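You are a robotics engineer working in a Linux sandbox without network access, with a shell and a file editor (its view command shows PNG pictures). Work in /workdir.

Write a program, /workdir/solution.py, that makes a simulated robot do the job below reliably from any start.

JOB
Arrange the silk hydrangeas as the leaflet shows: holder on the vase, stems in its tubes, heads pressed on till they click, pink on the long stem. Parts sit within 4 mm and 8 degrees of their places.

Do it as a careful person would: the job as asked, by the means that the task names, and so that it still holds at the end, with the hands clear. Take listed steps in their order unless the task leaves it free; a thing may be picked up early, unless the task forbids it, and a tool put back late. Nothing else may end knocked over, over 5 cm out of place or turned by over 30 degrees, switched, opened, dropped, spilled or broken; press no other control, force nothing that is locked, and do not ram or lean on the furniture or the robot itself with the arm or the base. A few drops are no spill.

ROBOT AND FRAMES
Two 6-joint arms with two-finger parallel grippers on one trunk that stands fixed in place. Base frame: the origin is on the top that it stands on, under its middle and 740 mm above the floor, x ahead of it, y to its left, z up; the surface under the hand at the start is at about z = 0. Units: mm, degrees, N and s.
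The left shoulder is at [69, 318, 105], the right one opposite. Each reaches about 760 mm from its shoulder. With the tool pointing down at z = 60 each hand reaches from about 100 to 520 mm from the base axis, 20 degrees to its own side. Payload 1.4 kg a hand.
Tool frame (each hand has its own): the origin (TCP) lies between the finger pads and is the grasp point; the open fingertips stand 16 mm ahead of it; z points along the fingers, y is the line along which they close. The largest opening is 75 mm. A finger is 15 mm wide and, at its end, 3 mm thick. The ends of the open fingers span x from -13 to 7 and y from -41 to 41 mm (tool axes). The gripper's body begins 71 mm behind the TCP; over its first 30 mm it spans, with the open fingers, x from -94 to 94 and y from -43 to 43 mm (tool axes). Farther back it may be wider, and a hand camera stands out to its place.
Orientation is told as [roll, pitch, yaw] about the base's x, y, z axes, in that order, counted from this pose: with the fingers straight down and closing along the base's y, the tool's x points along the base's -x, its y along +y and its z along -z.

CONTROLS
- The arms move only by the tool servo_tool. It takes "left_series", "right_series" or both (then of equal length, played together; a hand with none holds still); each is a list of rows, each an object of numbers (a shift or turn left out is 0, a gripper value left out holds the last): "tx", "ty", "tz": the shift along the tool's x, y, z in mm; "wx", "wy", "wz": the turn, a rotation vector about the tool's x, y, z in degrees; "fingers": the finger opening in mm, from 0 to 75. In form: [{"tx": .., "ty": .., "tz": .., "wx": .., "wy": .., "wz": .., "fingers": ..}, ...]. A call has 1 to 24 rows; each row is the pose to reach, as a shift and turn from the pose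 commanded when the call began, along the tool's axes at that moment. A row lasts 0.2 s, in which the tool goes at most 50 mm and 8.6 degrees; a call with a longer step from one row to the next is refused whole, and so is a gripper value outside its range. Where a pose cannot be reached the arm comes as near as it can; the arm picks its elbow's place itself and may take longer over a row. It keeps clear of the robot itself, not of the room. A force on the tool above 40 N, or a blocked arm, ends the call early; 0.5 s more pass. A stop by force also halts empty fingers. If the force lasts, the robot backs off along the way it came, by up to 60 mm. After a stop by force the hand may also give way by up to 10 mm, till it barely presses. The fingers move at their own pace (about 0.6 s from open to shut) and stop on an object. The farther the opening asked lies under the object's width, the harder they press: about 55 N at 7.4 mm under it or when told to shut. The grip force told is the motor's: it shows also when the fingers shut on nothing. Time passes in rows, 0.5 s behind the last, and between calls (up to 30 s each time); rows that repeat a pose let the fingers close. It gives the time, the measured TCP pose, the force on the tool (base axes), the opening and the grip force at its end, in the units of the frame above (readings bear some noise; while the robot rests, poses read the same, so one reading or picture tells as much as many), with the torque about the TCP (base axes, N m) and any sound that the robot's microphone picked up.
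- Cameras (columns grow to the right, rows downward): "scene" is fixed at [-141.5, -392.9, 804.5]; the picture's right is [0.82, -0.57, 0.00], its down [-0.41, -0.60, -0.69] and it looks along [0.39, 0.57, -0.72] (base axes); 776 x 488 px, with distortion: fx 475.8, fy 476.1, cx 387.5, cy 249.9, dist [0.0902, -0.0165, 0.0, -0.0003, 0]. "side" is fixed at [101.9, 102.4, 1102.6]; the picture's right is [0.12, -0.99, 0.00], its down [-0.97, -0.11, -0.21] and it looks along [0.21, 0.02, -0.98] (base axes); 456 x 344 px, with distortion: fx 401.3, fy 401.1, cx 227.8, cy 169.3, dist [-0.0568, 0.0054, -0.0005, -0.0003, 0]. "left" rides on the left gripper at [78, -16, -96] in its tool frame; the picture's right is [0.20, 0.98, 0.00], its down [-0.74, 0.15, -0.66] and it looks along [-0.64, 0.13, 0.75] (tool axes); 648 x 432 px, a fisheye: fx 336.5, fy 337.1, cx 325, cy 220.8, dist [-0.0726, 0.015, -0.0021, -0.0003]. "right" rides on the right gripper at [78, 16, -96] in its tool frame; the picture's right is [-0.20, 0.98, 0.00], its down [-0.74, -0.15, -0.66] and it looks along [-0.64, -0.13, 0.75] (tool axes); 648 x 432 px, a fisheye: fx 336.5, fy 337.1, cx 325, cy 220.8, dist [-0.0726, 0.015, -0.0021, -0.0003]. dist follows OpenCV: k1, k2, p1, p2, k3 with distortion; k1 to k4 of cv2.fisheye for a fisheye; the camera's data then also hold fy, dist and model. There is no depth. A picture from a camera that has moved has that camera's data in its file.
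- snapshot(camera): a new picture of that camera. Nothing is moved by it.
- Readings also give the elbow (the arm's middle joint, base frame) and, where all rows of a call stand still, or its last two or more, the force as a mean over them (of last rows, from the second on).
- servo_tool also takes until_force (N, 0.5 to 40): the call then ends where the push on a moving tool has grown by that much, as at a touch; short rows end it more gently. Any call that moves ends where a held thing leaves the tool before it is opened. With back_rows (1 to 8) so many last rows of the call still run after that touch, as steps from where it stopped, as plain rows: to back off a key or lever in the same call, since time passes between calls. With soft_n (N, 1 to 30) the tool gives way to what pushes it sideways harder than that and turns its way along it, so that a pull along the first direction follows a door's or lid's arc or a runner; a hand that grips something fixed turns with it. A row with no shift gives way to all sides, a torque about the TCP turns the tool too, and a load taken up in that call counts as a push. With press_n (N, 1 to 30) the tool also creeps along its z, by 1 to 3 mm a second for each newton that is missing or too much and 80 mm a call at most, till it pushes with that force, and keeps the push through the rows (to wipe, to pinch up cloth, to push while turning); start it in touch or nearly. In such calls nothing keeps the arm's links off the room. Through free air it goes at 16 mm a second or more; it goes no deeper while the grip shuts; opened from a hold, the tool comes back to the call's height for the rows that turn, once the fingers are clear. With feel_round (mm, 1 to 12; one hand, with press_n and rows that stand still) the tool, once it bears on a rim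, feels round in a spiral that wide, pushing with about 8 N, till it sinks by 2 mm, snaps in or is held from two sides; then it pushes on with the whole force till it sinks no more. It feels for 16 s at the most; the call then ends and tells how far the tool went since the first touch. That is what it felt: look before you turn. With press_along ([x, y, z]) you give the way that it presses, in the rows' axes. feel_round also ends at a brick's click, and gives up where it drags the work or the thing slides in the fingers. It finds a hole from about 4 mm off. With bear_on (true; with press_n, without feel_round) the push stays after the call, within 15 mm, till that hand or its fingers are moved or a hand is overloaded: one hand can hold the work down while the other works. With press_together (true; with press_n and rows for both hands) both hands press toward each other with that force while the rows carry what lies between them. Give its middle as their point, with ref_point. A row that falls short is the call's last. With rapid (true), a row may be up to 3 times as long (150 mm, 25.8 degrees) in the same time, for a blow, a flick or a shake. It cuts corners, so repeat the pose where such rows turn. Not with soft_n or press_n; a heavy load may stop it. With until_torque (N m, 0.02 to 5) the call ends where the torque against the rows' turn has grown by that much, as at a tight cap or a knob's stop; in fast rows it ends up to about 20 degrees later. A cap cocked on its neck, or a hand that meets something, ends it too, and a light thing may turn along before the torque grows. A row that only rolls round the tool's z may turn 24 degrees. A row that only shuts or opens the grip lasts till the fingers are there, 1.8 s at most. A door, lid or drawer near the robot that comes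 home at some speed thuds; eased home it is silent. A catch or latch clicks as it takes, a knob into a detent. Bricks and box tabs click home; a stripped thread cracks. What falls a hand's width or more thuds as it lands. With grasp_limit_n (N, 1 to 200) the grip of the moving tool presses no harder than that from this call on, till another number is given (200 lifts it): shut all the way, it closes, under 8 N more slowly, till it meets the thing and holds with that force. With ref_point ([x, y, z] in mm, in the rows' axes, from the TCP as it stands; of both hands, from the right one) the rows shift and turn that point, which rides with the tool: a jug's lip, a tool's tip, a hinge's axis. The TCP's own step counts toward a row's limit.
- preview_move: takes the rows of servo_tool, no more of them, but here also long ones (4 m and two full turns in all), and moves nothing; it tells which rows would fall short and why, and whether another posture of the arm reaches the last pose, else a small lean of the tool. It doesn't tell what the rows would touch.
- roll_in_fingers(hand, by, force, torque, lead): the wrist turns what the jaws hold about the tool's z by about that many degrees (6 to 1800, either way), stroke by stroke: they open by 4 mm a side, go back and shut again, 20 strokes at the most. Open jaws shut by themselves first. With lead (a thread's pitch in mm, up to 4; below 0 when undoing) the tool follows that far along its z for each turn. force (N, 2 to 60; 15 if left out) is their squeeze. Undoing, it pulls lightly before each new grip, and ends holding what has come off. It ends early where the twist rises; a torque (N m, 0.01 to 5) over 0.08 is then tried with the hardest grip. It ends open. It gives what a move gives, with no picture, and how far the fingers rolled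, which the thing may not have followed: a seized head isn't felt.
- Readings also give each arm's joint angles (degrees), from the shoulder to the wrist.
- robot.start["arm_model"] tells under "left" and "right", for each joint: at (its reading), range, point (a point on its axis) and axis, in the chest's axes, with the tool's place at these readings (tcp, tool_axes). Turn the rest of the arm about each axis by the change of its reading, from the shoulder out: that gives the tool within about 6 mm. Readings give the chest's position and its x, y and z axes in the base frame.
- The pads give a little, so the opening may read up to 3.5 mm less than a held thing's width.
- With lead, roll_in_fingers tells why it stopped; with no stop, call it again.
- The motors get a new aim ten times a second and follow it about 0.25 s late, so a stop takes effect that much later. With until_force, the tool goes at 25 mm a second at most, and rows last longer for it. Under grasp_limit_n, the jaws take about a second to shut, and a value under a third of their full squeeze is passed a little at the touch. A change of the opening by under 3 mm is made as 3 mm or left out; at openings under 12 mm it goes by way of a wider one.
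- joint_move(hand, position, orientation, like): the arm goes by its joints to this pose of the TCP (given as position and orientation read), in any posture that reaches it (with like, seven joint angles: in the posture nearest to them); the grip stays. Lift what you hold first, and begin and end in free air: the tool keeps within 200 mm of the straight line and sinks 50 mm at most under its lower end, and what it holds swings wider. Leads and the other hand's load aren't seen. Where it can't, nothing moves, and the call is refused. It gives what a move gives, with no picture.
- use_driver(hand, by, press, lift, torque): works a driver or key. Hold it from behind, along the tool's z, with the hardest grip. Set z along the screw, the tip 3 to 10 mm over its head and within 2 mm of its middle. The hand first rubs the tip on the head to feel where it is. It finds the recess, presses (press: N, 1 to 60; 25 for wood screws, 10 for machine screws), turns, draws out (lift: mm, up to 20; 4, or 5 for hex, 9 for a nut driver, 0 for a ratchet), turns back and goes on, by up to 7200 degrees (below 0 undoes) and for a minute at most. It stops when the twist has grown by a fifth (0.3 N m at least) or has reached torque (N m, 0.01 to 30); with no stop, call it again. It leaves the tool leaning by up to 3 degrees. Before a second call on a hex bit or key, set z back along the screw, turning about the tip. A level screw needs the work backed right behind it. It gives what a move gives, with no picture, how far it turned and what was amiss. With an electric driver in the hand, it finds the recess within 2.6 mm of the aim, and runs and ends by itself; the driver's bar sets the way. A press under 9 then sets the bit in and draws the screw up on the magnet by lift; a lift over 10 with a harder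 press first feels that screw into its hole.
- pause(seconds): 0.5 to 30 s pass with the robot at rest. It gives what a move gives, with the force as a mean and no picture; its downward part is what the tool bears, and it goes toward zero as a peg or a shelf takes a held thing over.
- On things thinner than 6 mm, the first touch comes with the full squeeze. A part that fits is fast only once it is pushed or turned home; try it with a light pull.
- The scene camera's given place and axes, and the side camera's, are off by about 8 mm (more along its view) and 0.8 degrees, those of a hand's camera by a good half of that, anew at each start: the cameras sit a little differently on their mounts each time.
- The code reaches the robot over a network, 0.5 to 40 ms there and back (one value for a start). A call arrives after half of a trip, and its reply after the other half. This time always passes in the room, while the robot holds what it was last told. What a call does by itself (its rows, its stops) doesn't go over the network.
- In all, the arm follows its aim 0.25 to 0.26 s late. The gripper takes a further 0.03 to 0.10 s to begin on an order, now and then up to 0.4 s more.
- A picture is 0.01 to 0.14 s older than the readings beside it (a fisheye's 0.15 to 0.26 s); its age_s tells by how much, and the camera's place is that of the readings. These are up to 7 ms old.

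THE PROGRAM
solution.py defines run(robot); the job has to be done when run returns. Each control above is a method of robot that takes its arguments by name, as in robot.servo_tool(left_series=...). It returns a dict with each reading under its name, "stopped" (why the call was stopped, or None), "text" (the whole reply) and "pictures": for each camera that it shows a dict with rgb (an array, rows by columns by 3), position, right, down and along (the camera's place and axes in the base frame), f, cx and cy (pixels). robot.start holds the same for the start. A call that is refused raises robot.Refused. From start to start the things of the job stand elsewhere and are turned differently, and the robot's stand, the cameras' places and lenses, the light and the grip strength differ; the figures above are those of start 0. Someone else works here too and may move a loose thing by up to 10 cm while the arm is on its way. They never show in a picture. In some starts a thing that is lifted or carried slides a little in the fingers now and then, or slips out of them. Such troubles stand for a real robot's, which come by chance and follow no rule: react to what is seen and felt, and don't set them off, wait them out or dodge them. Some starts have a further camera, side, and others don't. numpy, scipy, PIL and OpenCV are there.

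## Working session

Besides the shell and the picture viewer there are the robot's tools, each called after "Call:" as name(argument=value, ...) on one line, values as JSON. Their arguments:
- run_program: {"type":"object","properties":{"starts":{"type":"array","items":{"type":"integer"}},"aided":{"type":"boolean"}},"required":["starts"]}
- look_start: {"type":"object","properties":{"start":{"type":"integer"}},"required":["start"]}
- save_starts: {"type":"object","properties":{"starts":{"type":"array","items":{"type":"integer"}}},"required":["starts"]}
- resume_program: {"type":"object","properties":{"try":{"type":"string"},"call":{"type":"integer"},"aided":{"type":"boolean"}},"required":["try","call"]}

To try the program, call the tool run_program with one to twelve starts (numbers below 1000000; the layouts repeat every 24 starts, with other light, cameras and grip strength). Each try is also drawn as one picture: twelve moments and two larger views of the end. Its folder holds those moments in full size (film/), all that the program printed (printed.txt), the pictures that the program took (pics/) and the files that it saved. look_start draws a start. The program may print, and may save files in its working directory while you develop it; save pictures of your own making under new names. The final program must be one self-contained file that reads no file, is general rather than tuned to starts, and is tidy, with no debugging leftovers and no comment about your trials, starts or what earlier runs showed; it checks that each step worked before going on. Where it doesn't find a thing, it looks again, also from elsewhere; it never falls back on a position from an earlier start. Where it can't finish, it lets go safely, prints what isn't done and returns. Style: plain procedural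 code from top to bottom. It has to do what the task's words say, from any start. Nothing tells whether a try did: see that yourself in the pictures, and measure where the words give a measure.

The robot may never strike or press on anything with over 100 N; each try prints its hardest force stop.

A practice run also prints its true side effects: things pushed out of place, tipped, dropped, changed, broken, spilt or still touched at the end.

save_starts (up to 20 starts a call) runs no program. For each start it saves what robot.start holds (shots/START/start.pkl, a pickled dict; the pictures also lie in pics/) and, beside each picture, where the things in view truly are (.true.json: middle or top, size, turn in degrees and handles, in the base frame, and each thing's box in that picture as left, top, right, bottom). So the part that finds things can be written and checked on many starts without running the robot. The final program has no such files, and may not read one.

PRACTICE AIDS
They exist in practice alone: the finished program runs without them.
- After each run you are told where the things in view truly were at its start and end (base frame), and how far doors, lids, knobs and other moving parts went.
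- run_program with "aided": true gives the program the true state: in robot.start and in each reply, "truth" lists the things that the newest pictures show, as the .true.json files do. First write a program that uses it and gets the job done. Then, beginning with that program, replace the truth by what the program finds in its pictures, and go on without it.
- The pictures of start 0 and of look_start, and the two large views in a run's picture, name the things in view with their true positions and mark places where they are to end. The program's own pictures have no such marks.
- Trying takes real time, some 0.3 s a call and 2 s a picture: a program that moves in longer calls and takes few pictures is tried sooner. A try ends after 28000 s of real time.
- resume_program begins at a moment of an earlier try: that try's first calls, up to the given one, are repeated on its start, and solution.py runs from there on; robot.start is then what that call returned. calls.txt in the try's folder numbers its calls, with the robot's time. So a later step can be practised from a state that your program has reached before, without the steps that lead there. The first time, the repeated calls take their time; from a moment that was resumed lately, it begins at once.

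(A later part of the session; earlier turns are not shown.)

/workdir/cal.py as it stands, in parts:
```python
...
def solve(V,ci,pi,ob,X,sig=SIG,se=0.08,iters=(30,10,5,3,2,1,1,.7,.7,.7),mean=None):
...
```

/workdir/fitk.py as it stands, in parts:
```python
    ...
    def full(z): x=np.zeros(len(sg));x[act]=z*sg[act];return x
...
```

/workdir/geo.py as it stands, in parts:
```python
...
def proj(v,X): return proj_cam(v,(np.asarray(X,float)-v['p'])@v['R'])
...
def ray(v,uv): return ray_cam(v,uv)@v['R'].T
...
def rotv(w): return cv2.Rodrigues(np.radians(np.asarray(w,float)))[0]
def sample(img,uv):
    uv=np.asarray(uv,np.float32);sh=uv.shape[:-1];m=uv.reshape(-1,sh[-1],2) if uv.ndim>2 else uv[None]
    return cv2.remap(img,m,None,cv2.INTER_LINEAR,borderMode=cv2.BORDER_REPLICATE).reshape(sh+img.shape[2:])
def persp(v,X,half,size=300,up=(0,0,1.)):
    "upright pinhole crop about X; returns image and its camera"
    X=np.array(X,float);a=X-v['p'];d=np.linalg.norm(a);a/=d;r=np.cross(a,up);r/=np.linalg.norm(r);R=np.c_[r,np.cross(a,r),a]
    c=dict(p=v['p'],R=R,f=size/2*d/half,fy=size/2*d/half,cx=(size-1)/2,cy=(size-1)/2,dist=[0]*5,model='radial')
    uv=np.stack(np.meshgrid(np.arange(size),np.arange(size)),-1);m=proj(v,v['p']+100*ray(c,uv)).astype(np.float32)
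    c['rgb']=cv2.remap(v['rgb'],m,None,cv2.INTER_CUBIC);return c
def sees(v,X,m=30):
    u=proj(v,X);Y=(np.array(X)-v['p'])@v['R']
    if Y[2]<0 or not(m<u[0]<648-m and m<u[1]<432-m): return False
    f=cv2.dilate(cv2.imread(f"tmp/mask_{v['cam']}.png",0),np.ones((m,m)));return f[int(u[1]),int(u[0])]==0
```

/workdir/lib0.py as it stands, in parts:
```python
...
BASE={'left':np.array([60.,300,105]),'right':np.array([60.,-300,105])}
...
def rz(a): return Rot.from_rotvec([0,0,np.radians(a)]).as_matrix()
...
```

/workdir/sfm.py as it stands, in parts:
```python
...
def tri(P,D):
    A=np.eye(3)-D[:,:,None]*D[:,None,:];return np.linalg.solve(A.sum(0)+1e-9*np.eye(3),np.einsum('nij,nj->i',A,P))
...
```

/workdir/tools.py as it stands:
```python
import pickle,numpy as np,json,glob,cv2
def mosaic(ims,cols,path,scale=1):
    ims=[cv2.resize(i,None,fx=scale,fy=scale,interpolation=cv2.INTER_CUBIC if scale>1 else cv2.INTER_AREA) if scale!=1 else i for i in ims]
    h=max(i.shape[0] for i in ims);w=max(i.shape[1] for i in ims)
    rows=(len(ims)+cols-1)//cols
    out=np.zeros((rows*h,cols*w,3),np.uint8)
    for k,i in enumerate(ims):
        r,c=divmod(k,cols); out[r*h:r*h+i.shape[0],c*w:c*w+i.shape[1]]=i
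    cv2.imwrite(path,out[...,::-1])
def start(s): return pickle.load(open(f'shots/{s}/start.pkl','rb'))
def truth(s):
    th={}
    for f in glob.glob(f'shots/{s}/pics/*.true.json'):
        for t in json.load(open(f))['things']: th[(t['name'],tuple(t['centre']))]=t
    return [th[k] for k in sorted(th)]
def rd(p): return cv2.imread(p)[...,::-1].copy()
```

View /workdir/tmp/a.png

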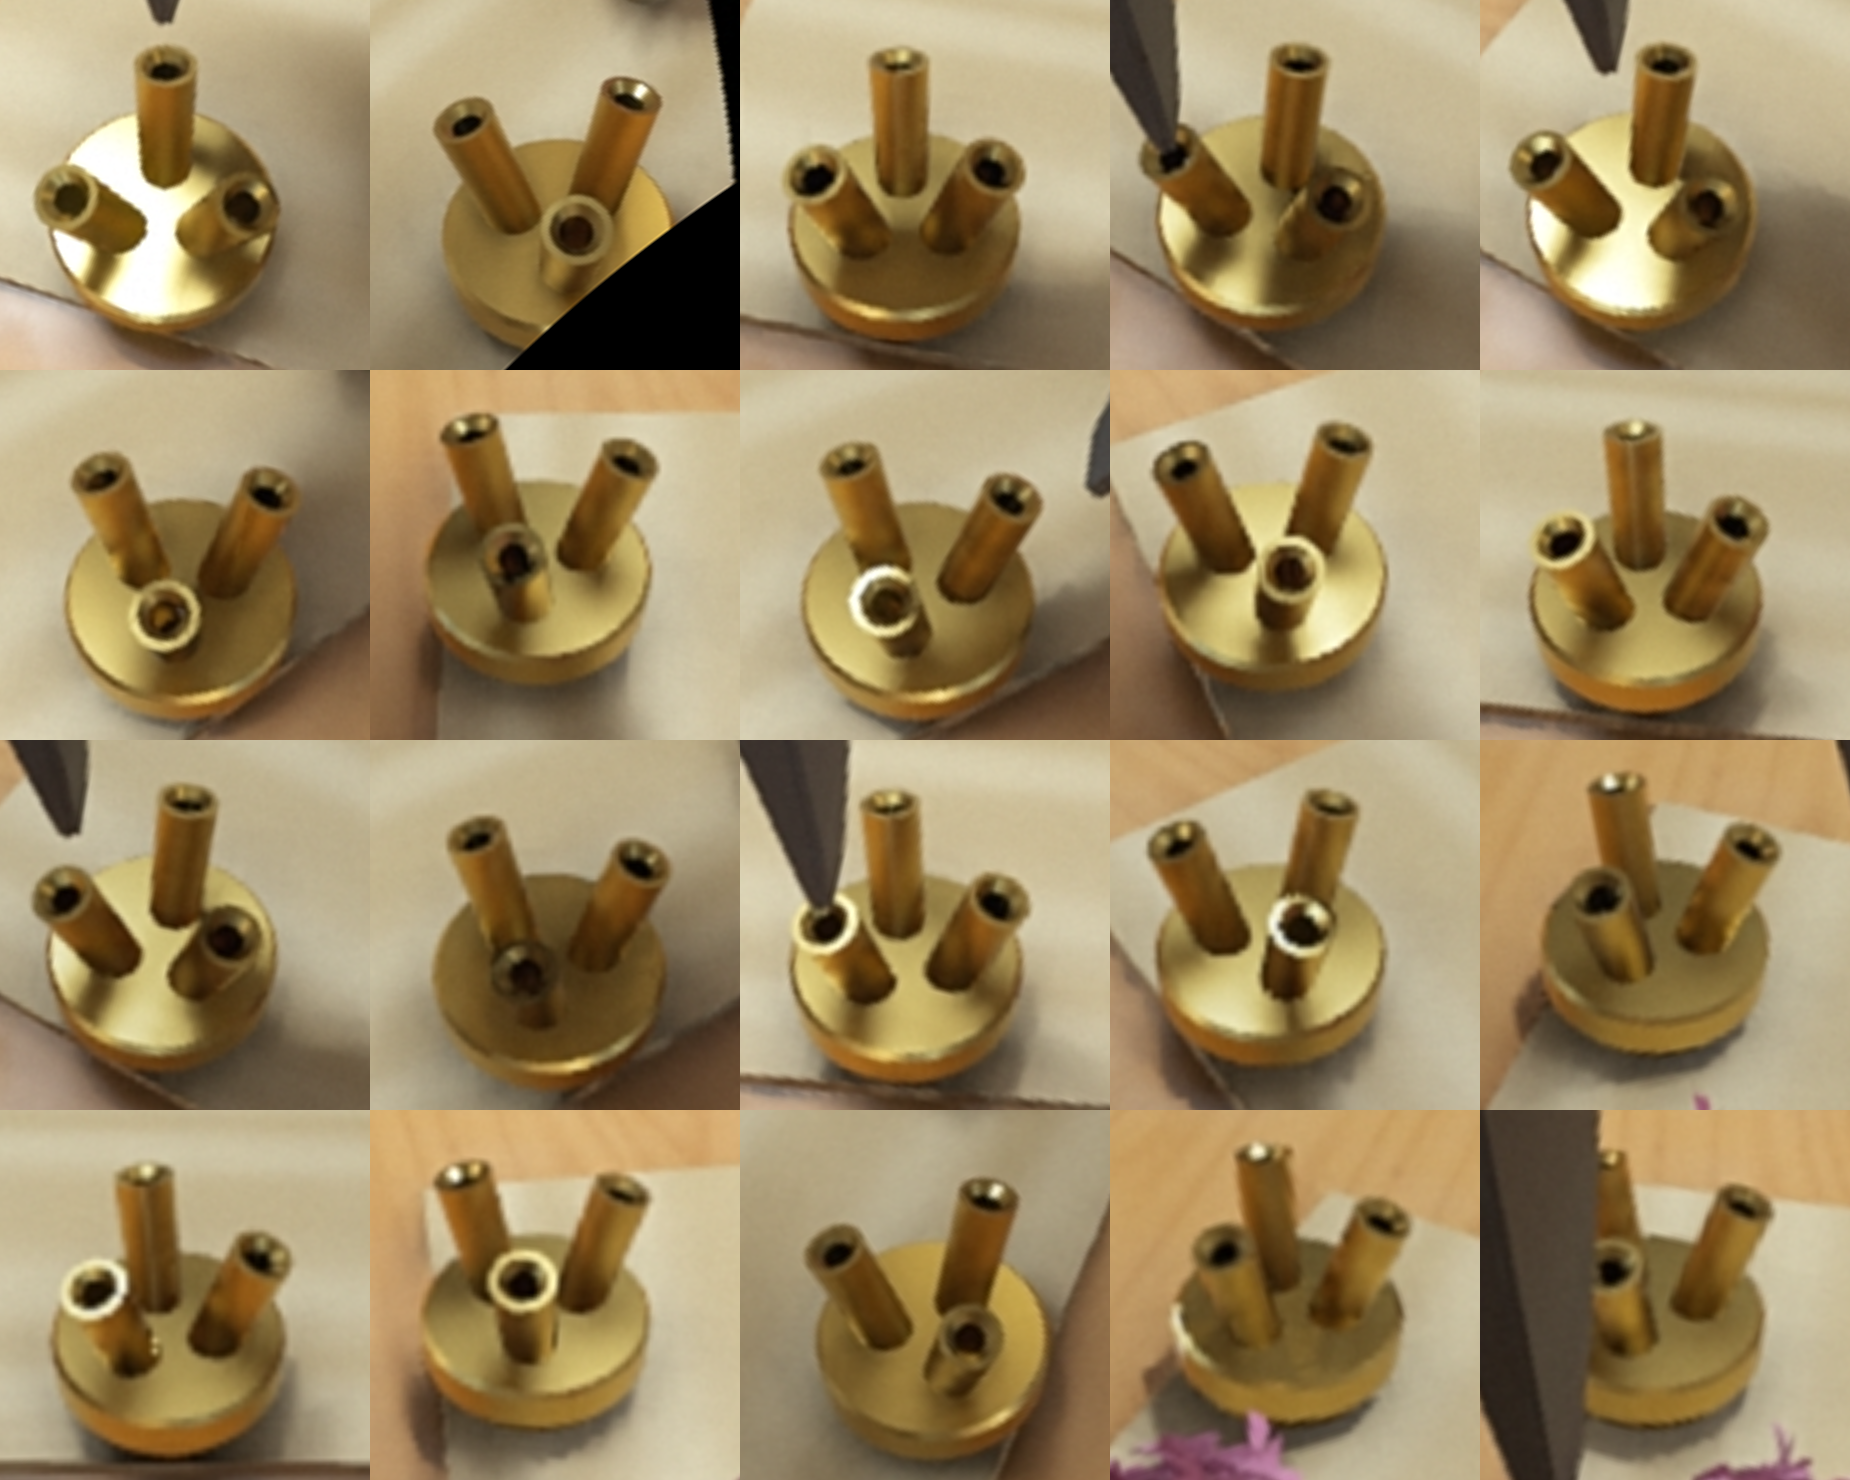

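```bash
cd /workdir; cat > edge.py <<'E'
from geo import *
from sfm import tri
def unit(a): a=np.asarray(a,float);return a/(np.linalg.norm(a,axis=-1,keepdims=True)+1e-12)
def cross(a,b): return np.stack([a[...,1]*b[...,2]-a[...,2]*b[...,1],a[...,2]*b[...,0]-a[...,0]*b[...,2],a[...,0]*b[...,1]-a[...,1]*b[...,0]],-1)
def contour(rods,eye):
    "rods: (a,b,r,nside,nend_a,nend_b)"
    P=[];N=[];T=[];vis=[]
    for a,b,r,ns,na,nb in rods:
        u=unit(b-a);e=eye-a;e=e-(e@u)*u;d=np.linalg.norm(e);e/=d;w=cross(u,e);c=min(r/d,1)
        t=((np.arange(ns)+.5)/max(ns,1))[:,None]
        for s in (-1,1):
            n=c*e+s*np.sqrt(1-c*c)*w;P.append(a+t*(b-a)+r*n);N.append(np.tile(n,(ns,1)));T.append(np.tile(u,(ns,1)));vis.append(np.full(ns,d>r*1.5))
        for ctr,m,s in ((a,na,-1),(b,nb,1)):
            f=(np.arange(m)[:,None]+.5)*2*np.pi/max(m,1);n=np.cos(f)*e+np.sin(f)*w;p=ctr+r*n
            P.append(p);N.append(n+s*u);T.append(cross(u,n));vis.append((((eye-p)*n).sum(1)>0)|((eye-ctr)@u*s>0))
    return np.vstack(P),np.vstack(T),np.vstack(N),np.hstack(vis)
def hidden(rods,eye,P,shrink=0.3):
    D=unit(eye-P);hid=np.zeros(len(P),bool)
    for a,b,r,*_ in rods:
        L=np.linalg.norm(b-a);u=(b-a)/L;o=P-a;oz=o@u;dz=D@u+1e-9;o=o-oz[:,None]*u;d=D-dz[:,None]*u
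        A=(d*d).sum(1)+1e-12;B=(o*d).sum(1);disc=B*B-A*((o*o).sum(1)-(r-shrink)**2);s=np.sqrt(np.maximum(disc,0))
        z0,z1=(shrink-oz)/dz,(L-shrink-oz)/dz
        lo=np.maximum.reduce([(-B-s)/A,np.minimum(z0,z1),np.zeros(len(P))]);hi=np.minimum((-B+s)/A,np.maximum(z0,z1))
        hid|=(disc>0)&(hi>lo)
    return hid
def fmask(v):
    if 'blind' not in v:
        v['blind']=cv2.dilate(cv2.imread(f"tmp/mask_{v['cam']}.png",0),np.ones((7,7)))>0 if v['cam'] in BASE else np.zeros(v['rgb'].shape[:2],bool)
        v['smooth']=cv2.GaussianBlur(v['rgb'].astype(np.float32),(0,0),0.6)
    return v['blind']
def search(v,rods,rng,cls=None):
    P,T,N,vis=contour(rods,v['p']);vis&=~hidden(rods,v['p'],P);uv=proj(v,P)+v.get('shift',0)
    t=unit(proj(v,P+T*.1)-proj(v,P));n=np.c_[t[:,1],-t[:,0]];n*=np.sign(((proj(v,P+N*.1)-proj(v,P))*n).sum(1))[:,None]
    H,W=v['rgb'].shape[:2];vis&=(uv[:,0]>3)&(uv[:,0]<W-4)&(uv[:,1]>3)&(uv[:,1]<H-4)
    ij=np.clip(uv.round().astype(int),0,[W-1,H-1]);vis&=~fmask(v)[ij[:,1],ij[:,0]]
    s=np.arange(-rng-2,rng+2.01,.25);g=uv[:,None]+s[None,:,None]*n[:,None]
    pr=np.mean([sample(v['smooth'],g+o*t[:,None]) for o in (-1,0,1)],0)
    d=np.linalg.norm(pr[:,12:-4]-pr[:,4:-12],axis=2);s=s[8:-8];peak=np.zeros_like(d,bool);peak[:,1:-1]=(d[:,1:-1]>=d[:,2:])&(d[:,1:-1]>d[:,:-2])
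    sc=np.sqrt(d)*peak*(d>6)*np.exp(-.5*(s/rng)**2)
    if cls is not None:
        c=cls(pr);sc=sc*np.clip(c[:,:-16]-c[:,16:],0,1)
    k=np.clip(sc.argmax(1),1,len(s)-2);i=np.arange(len(k));a,b,c=d[i,k-1],d[i,k],d[i,k+1]
    off=s[k]+.125*np.clip((c-a)/(2*b-a-c+1e-6),-1,1)
    return uv+n*off[:,None],n,vis,vis&(sc[i,k]>.5),off
def fit(V,make,x,sig,rngs=(6,4,3,2,2),cls=None,shift=0.7):
    x=np.array(x,float);x0=x.copy();sig=np.array(sig,float);m=len(x);sh=np.zeros((len(V),2))
    for rng in rngs:
        for v,s in zip(V,sh): v['shift']=s
        ob=[search(v,make(x),rng,cls) for v in V]
        def res(x):
            r=make(x);return np.concatenate([((proj(v,contour(r,v['p'])[0])-o[0])*o[1]).sum(1)[o[3]] for v,o in zip(V,ob)])
        r=res(x);J=np.array([(res(x+np.eye(m)[k]*.01)-r)/.01 for k in range(m)]).T
        Js=np.zeros((len(r),2*len(V)));i=0
        for k,o in enumerate(ob): n=o[1][o[3]];Js[i:i+len(n),2*k:2*k+2]=n;i+=len(n)
        J=np.c_[J,Js];r=r+Js@sh.ravel();pw=np.r_[1/sig**2,np.full(2*len(V),1/shift**2)];z=np.r_[x-x0,sh.ravel()];dz=np.zeros(len(z))
        for _ in range(6):
            w=1/(1+((r+J@dz)/(.3*rng))**2)**2/(.25*rng)**2;Nn=(J.T*w)@J+np.diag(pw);dz=-np.linalg.solve(Nn,(J.T*w)@r+pw*z)
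        x=x+dz[:m];sh=sh+dz[m:].reshape(-1,2);e=r+J@dz
    return x,np.sqrt(np.diag(np.linalg.inv(Nn)))[:m],(np.abs(e)<.8).sum()/sum(o[2].sum() for o in ob),sh
def draw(v,rods,X,half,size=370,up=(0,0,1.)):
    w=dict(v);w['cx']=v['cx']+v.get('shift',[0,0])[0];w['cy']=v['cy']+v.get('shift',[0,0])[1]
    c=persp(w,X,half,size,up);P,T,N,vis=contour(rods,v['p']);vis&=~hidden(rods,v['p'],P)
    for u in proj(c,P[vis]): cv2.circle(c['rgb'],tuple((u*8).astype(int)),9,(0,255,255),-1,cv2.LINE_AA,3)
    return c['rgb']
E
cat > g_holder.py <<'E'
from edge import *
V,x,X=pickle.load(open('runs/005_start9/cal.pkl','rb'));T=(235,-39,35)
W=[V[k] for k in [80,48,79,76,71,70,81,69,58,68,63,57,62,77,59,66,65,54]]
cs=[persp(W[k],T,45,370) for k in (0,2,9)]
mouth=[tri(np.array([c['p'] for c in cs]),np.array([ray(c,u) for c,u in zip(cs,us)])) for us in [[(165,66),(159,63),(153,66)],[(67,196),(80,174),(85,171)],[(247,202),(252,167),(255,149)]]]
print(mouth,[np.linalg.norm(mouth[i]-mouth[i-1]) for i in range(3)])
def make(x):
    c=x[:3];R=rotv([x[3],x[4],0]);z=R[:,2];rods=[(c-z*x[5],c-z*.7,x[6],0,40,40)]
    for k in range(3):
        az,r,h,tl=x[8+4*k:12+4*k];e=R@rz(az)[:,0];m=c+e*r+z*h;u=z*np.cos(np.radians(tl))+e*np.sin(np.radians(tl))
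        rods.append((m-u*36,m,x[7],10,0,14))
    return rods
x0=[235,-39,26,0,0,10,29,7]
for m in mouth: d=m-[235,-39,26];x0+=[np.degrees(np.arctan2(d[1],d[0])),np.hypot(*d[:2]),d[2],18]
x,sd,q,sh=fit(W,make,x0,[3]*20,(6,4,4,3,3,2,2,1.5,1.5));print(x,sd,q)
mosaic([draw(v,make(x),T,45) for v in W[:10]],5,'tmp/a.png')
E
time python3 g_holder.py
```

```text
[array([253.88, -30.55,  56.49]), array([217.64, -18.21,  58.28]), array([224.46, -54.75,  58.42])] [np.float64(38.1429900984177), np.float64(38.33387780161478), np.float64(37.16840147104877)]
[ 232.12  -35.05   25.86    2.36    0.9     5.45   28.23    6.87   15.46   21.7    31.63   17.34  128.95   24.09   31.72   18.64 -114.76   20.38   33.24   15.27] [0.14 0.11 0.23 0.11 0.14 0.14 0.03 0.01 0.16 0.1  0.09 0.21 0.22 0.08 0.11 0.16 0.24 0.09 0.11 0.17] 0.697841726618705
real	0m4.441s
user	0m5.189s
sys	0m0.309s
```

View /workdir/tmp/a.png

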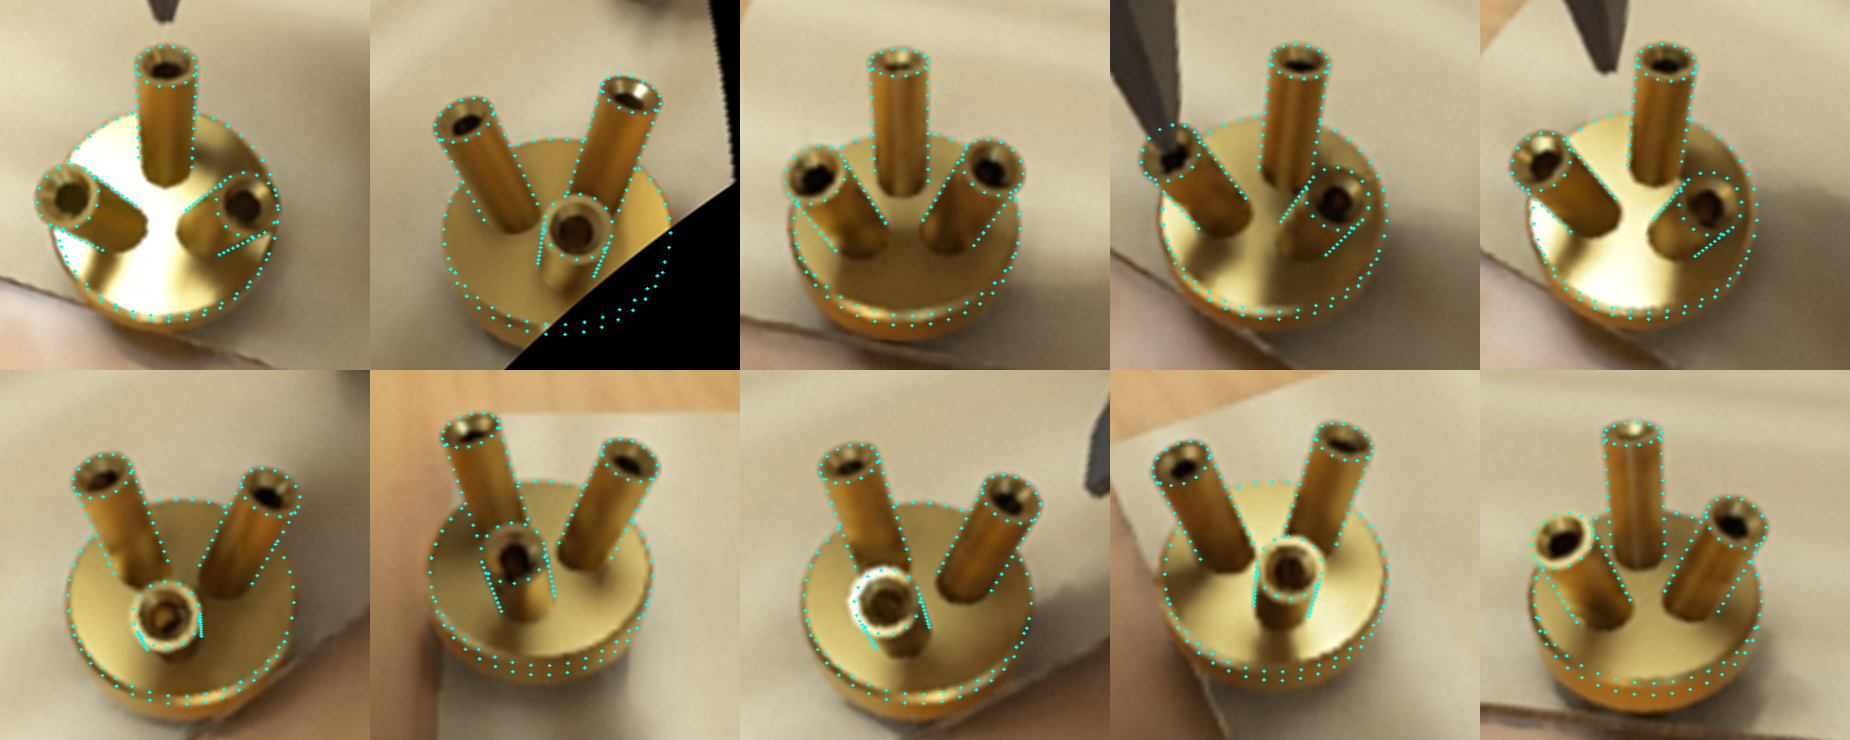

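```bash
cd /workdir; sed -i 's/^x0=\[235,-39,26,0,0,10,29,7\]/x0=[232,-35,24,0,0,10,29,7]/; s/d=m-\[235,-39,26\]/d=m-[232,-35,24]/; s/(6,4,4,3,3,2,2,1.5,1.5)/(3,3,3,2,2,1.5,1.5,1.5)/' g_holder.py; python3 g_holder.py; cp tmp/a.png tmp/b.png; python3 -c "
from edge import *
V,x,X=pickle.load(open('runs/005_start9/cal.pkl','rb'))
ims=[]
for T,half,n in [((370,207,45),70,5),((235,622,25),60,5),((417,617,21),75,5),((261,-153,50),50,5)]:
  W=sorted([(np.linalg.norm(v['p']-T),k) for k,v in enumerate(V) if sees(v,T,30)])[:n]
  print([(k,int(d)) for d,k in W])
  ims+=[persp(V[k],T,half,370)['rgb'] for d,k in W]
mosaic([rd('tmp/b.png')[:370,i*370:i*370+370] for i in range(5)]+ims,5,'tmp/a.png')
"
```

```text
[array([253.88, -30.55,  56.49]), array([217.64, -18.21,  58.28]), array([224.46, -54.75,  58.42])] [np.float64(38.1429900984177), np.float64(38.33387780161478), np.float64(37.16840147104877)]
[ 231.5   -34.23   25.43    0.52    0.78    9.93   29.03    6.9    10.33   21.95   32.15   17.03  130.17   22.24   32.59   17.33 -110.64   21.96   32.8    17.07] [0.14 0.11 0.23 0.1  0.11 0.08 0.03 0.01 0.15 0.08 0.09 0.19 0.19 0.07 0.1  0.15 0.18 0.08 0.1  0.15] 0.7745839636913767
[(1, 182), (24, 188), (6, 194), (18, 201), (26, 206)]
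[(37, 188), (40, 204), (39, 213), (35, 238), (38, 247)]
[(37, 256), (41, 260), (38, 278), (39, 286), (36, 289)]
[(81, 171), (59, 175), (58, 197), (74, 200), (61, 201)]
```

View /workdir/tmp/a.png

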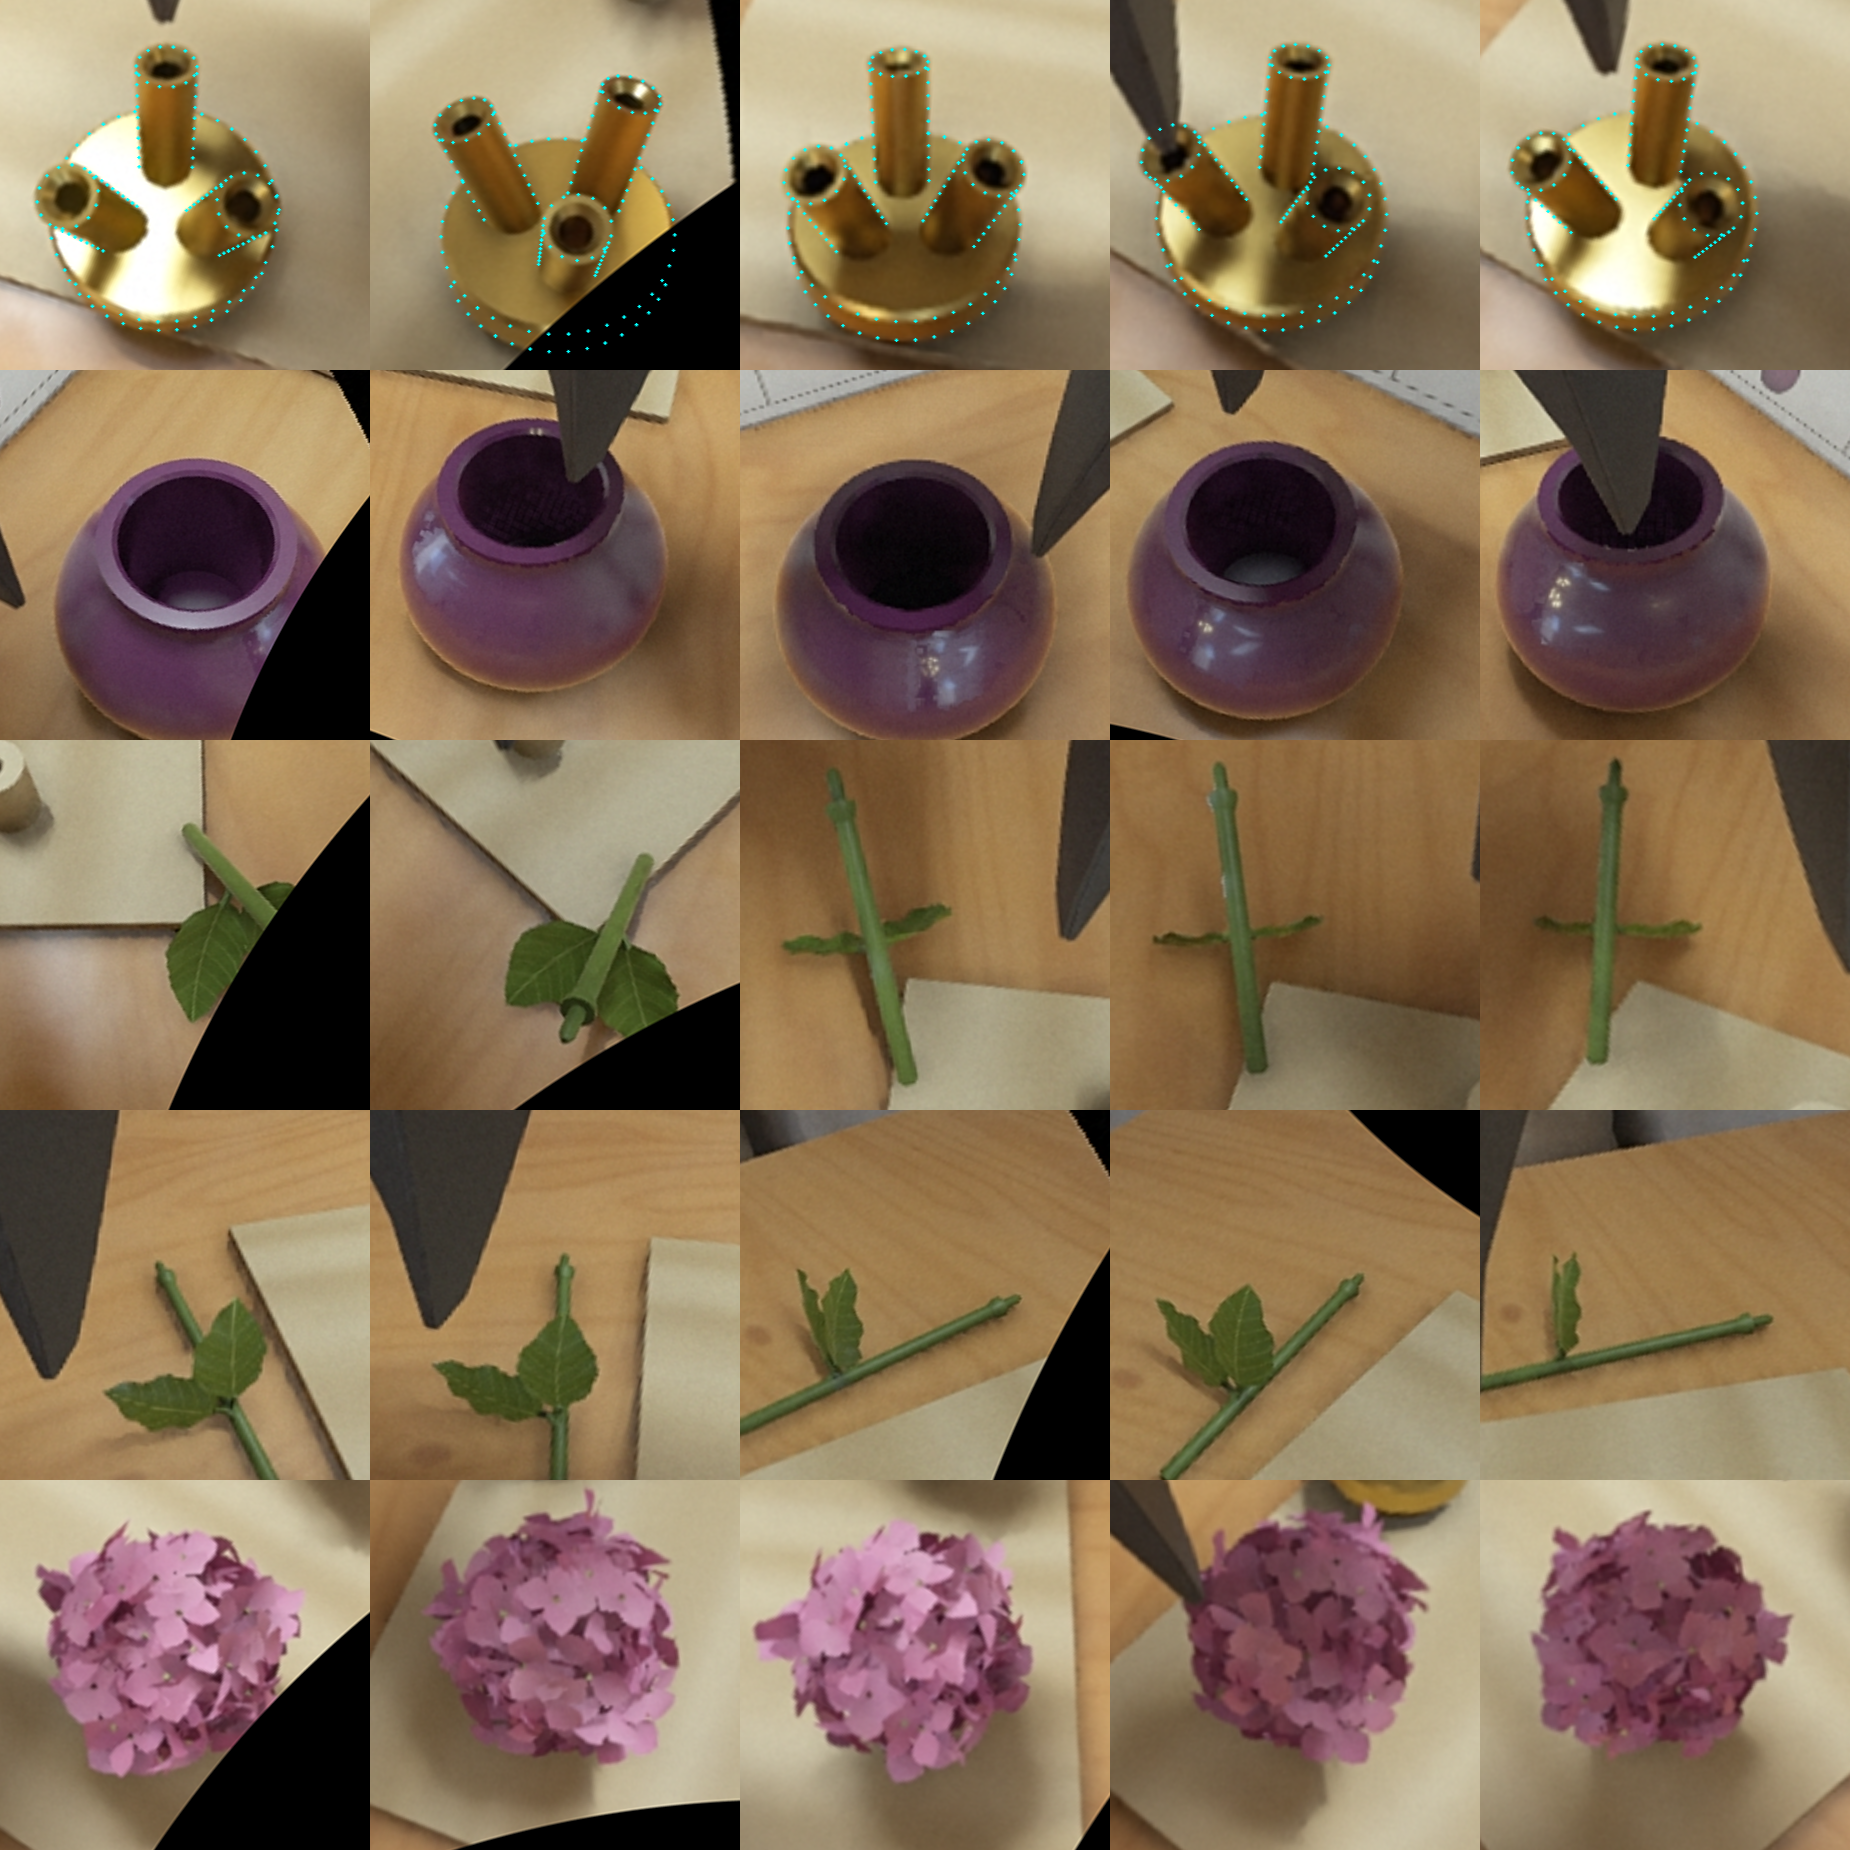

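```bash
cd /workdir; cat > g_stem.py <<'E'
from edge import *
V,x,X=pickle.load(open('runs/005_start9/cal.pkl','rb'))
def green(p): return np.clip(((p[...,1]-p[...,0])/(p[...,1]+p[...,0]+10)+0.02)/0.08,0,1)
ims=[]
def T3(T,half,obs): 
    cs=[persp(V[k],T,half,370) for k,_ in obs];return tri(np.array([c['p'] for c in cs]),np.array([ray(c,u) for c,(k,u) in zip(cs,obs)]))
T=(235,622,25)
foot=T3(T,60,[(37,(188,86)),(40,(276,116)),(39,(168,342)),(38,(118,322))]);tip=T3(T,60,[(40,(196,300)),(39,(93,29)),(35,(108,23)),(38,(136,20))])
print(foot,tip,np.linalg.norm(tip-foot))
def make(x):
    a,b=x[:3],x[3:6];u=unit(b-a);return [(a,b-u*(x[7]+8),x[6],24,10,0),(b-u*(x[7]+2),b-u*x[7],x[8],1,0,10),(b-u*x[7],b,x[9],3,0,8)]
W=[v for v in V if sees(v,T,30) and np.linalg.norm(v['p']-T)<400]
x,sd,q,sh=fit(W,make,[*foot,*tip,3.6,10,4.5,2.2],[2]*6+[1,2,1,1],(4,3,3,2,2,1.5,1.5),green);print(len(W),x,sd,q,np.linalg.norm(x[:3]-x[3:6]),unit(x[3:6]-x[:3]))
ims+=[draw(v,make(x),(x[:3]+x[3:6])/2,55) for v in W[:3]]+[draw(v,make(x),x[3:6]-unit(x[3:6]-x[:3])*10,15) for v in W[:2]]
a,b=x[:3],x[3:6];u=unit(b-a)
l1=T3(T,60,[(40,(135,262)),(39,(42,205)),(35,(43,199)),(38,(56,180))]);l2=T3(T,60,[(39,(211,169)),(35,(212,179)),(38,(222,187))])
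for l in (l1,l2): d=l-a;print('leaf',d@u,d-(d@u)*u,np.linalg.norm(d-(d@u)*u))
T=(417,617,21)
tip=T3(T,75,[(37,(157,153)),(41,(196,144)),(38,(281,188)),(39,(252,166)),(36,(292,209))]);att=T3(T,75,[(37,(226,297)),(41,(188,302)),(38,(98,268)),(39,(125,280)),(36,(82,252))])
l1=T3(T,75,[(37,(105,283)),(41,(63,253)),(38,(58,160)),(39,(47,190))]);l2=T3(T,75,[(37,(238,188)),(41,(186,205)),(38,(107,159)),(39,(140,176))])
foot=tip+unit(att-tip)*136;print(tip,att,np.linalg.norm(tip-att))
W=[v for v in V if sees(v,T,30) and np.linalg.norm(v['p']-T)<400]
x,sd,q,sh=fit(W,make,[*foot,*tip,3.6,10,4.5,2.2],[2]*6+[1,2,1,1],(6,4,3,3,2,2,1.5,1.5),green);print(len(W),x,sd,q,np.linalg.norm(x[:3]-x[3:6]),unit(x[3:6]-x[:3]))
a,b=x[:3],x[3:6];u=unit(b-a)
for l in (l1,l2,att): d=l-a;print('leaf',d@u,d-(d@u)*u,np.linalg.norm(d-(d@u)*u))
ims+=[draw(v,make(x),(x[:3]+x[3:6])/2,75) for v in W[:5]]
T=(370,207,45)
def vase(x):
    c=np.array(x[:3]);z=np.array([0,0,1.]);return [(c-z*x[4]-z*.1,c-z*x[4],x[3],0,0,40),(c-z*x[6]-z*.1+z*0,c-z*x[6],x[5],0,0,40)]
for h in BASE:
  W=[v for v in V if sees(v,(370,207,80),40) and np.linalg.norm(v['p']-T)<330 and v['cam']==h]
  mk=lambda x:[(np.array(x[:3])-[0,0,.1],np.array(x[:3]),x[3],0,0,40),(np.array(x[:3])-[0,0,.1+x[5]],np.array(x[:3])-[0,0,x[5]],x[4],0,0,40)]
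  x,sd,q,sh=fit(W,mk,[370,209,79,24,30,0],[3,3,3,2,2,1],(8,6,4,3,2,2,1.5));print(h,len(W),x,sd,q)
  ims+=[draw(v,mk(x),T,70) for v in W[:3]]
mosaic(ims[:15],5,'tmp/a.png')
E
python3 g_stem.py
```

```text
[225.78 575.73   8.67] [208.9  657.24  61.71] 98.7005583085302
9 [225.68 576.78   7.2  208.84 656.3   60.34   3.16   8.97   4.5    2.15] [0.15 0.18 0.28 0.15 0.21 0.24 0.02 0.16 0.07 0.05] 0.7723577235772358 97.11665347793021 [-0.17  0.82  0.55]
leaf 53.423771980652745 [-17.48  11.14 -22.21] 30.385418943483554
leaf 48.03553506353092 [ 27.39  17.41 -17.38] 36.813346093444814
[465.81 609.4   -1.52] [373.89 618.46   0.6 ] 92.38615307297921
9 [332.16 619.9   -0.36 463.75 610.13  -0.55   3.37   9.96   4.76   2.25] [0.25 0.22 0.34 0.48 0.28 0.41 0.02 0.27 0.1  0.09] 0.7444444444444445 131.95144088821638 [ 1.   -0.07 -0.  ]
leaf 49.33285288852797 [ 3.49 46.63 21.61] 51.50977978394682
leaf 48.683106491843624 [ 0.03 -0.62 51.33] 51.338394637820166
leaf 41.72258443571816 [0.12 1.65 1.02] 1.9433558675703049
left 22 [367.16 211.32  78.03  24.    29.4    0.11] [0.14 0.12 0.96 2.   0.04 0.95] 0.22853535353535354
right 9 [365.02 213.28  76.4   24.8   27.57   0.89] [0.35 0.56 0.4  0.12 0.07 0.1 ] 0.4766187050359712
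```

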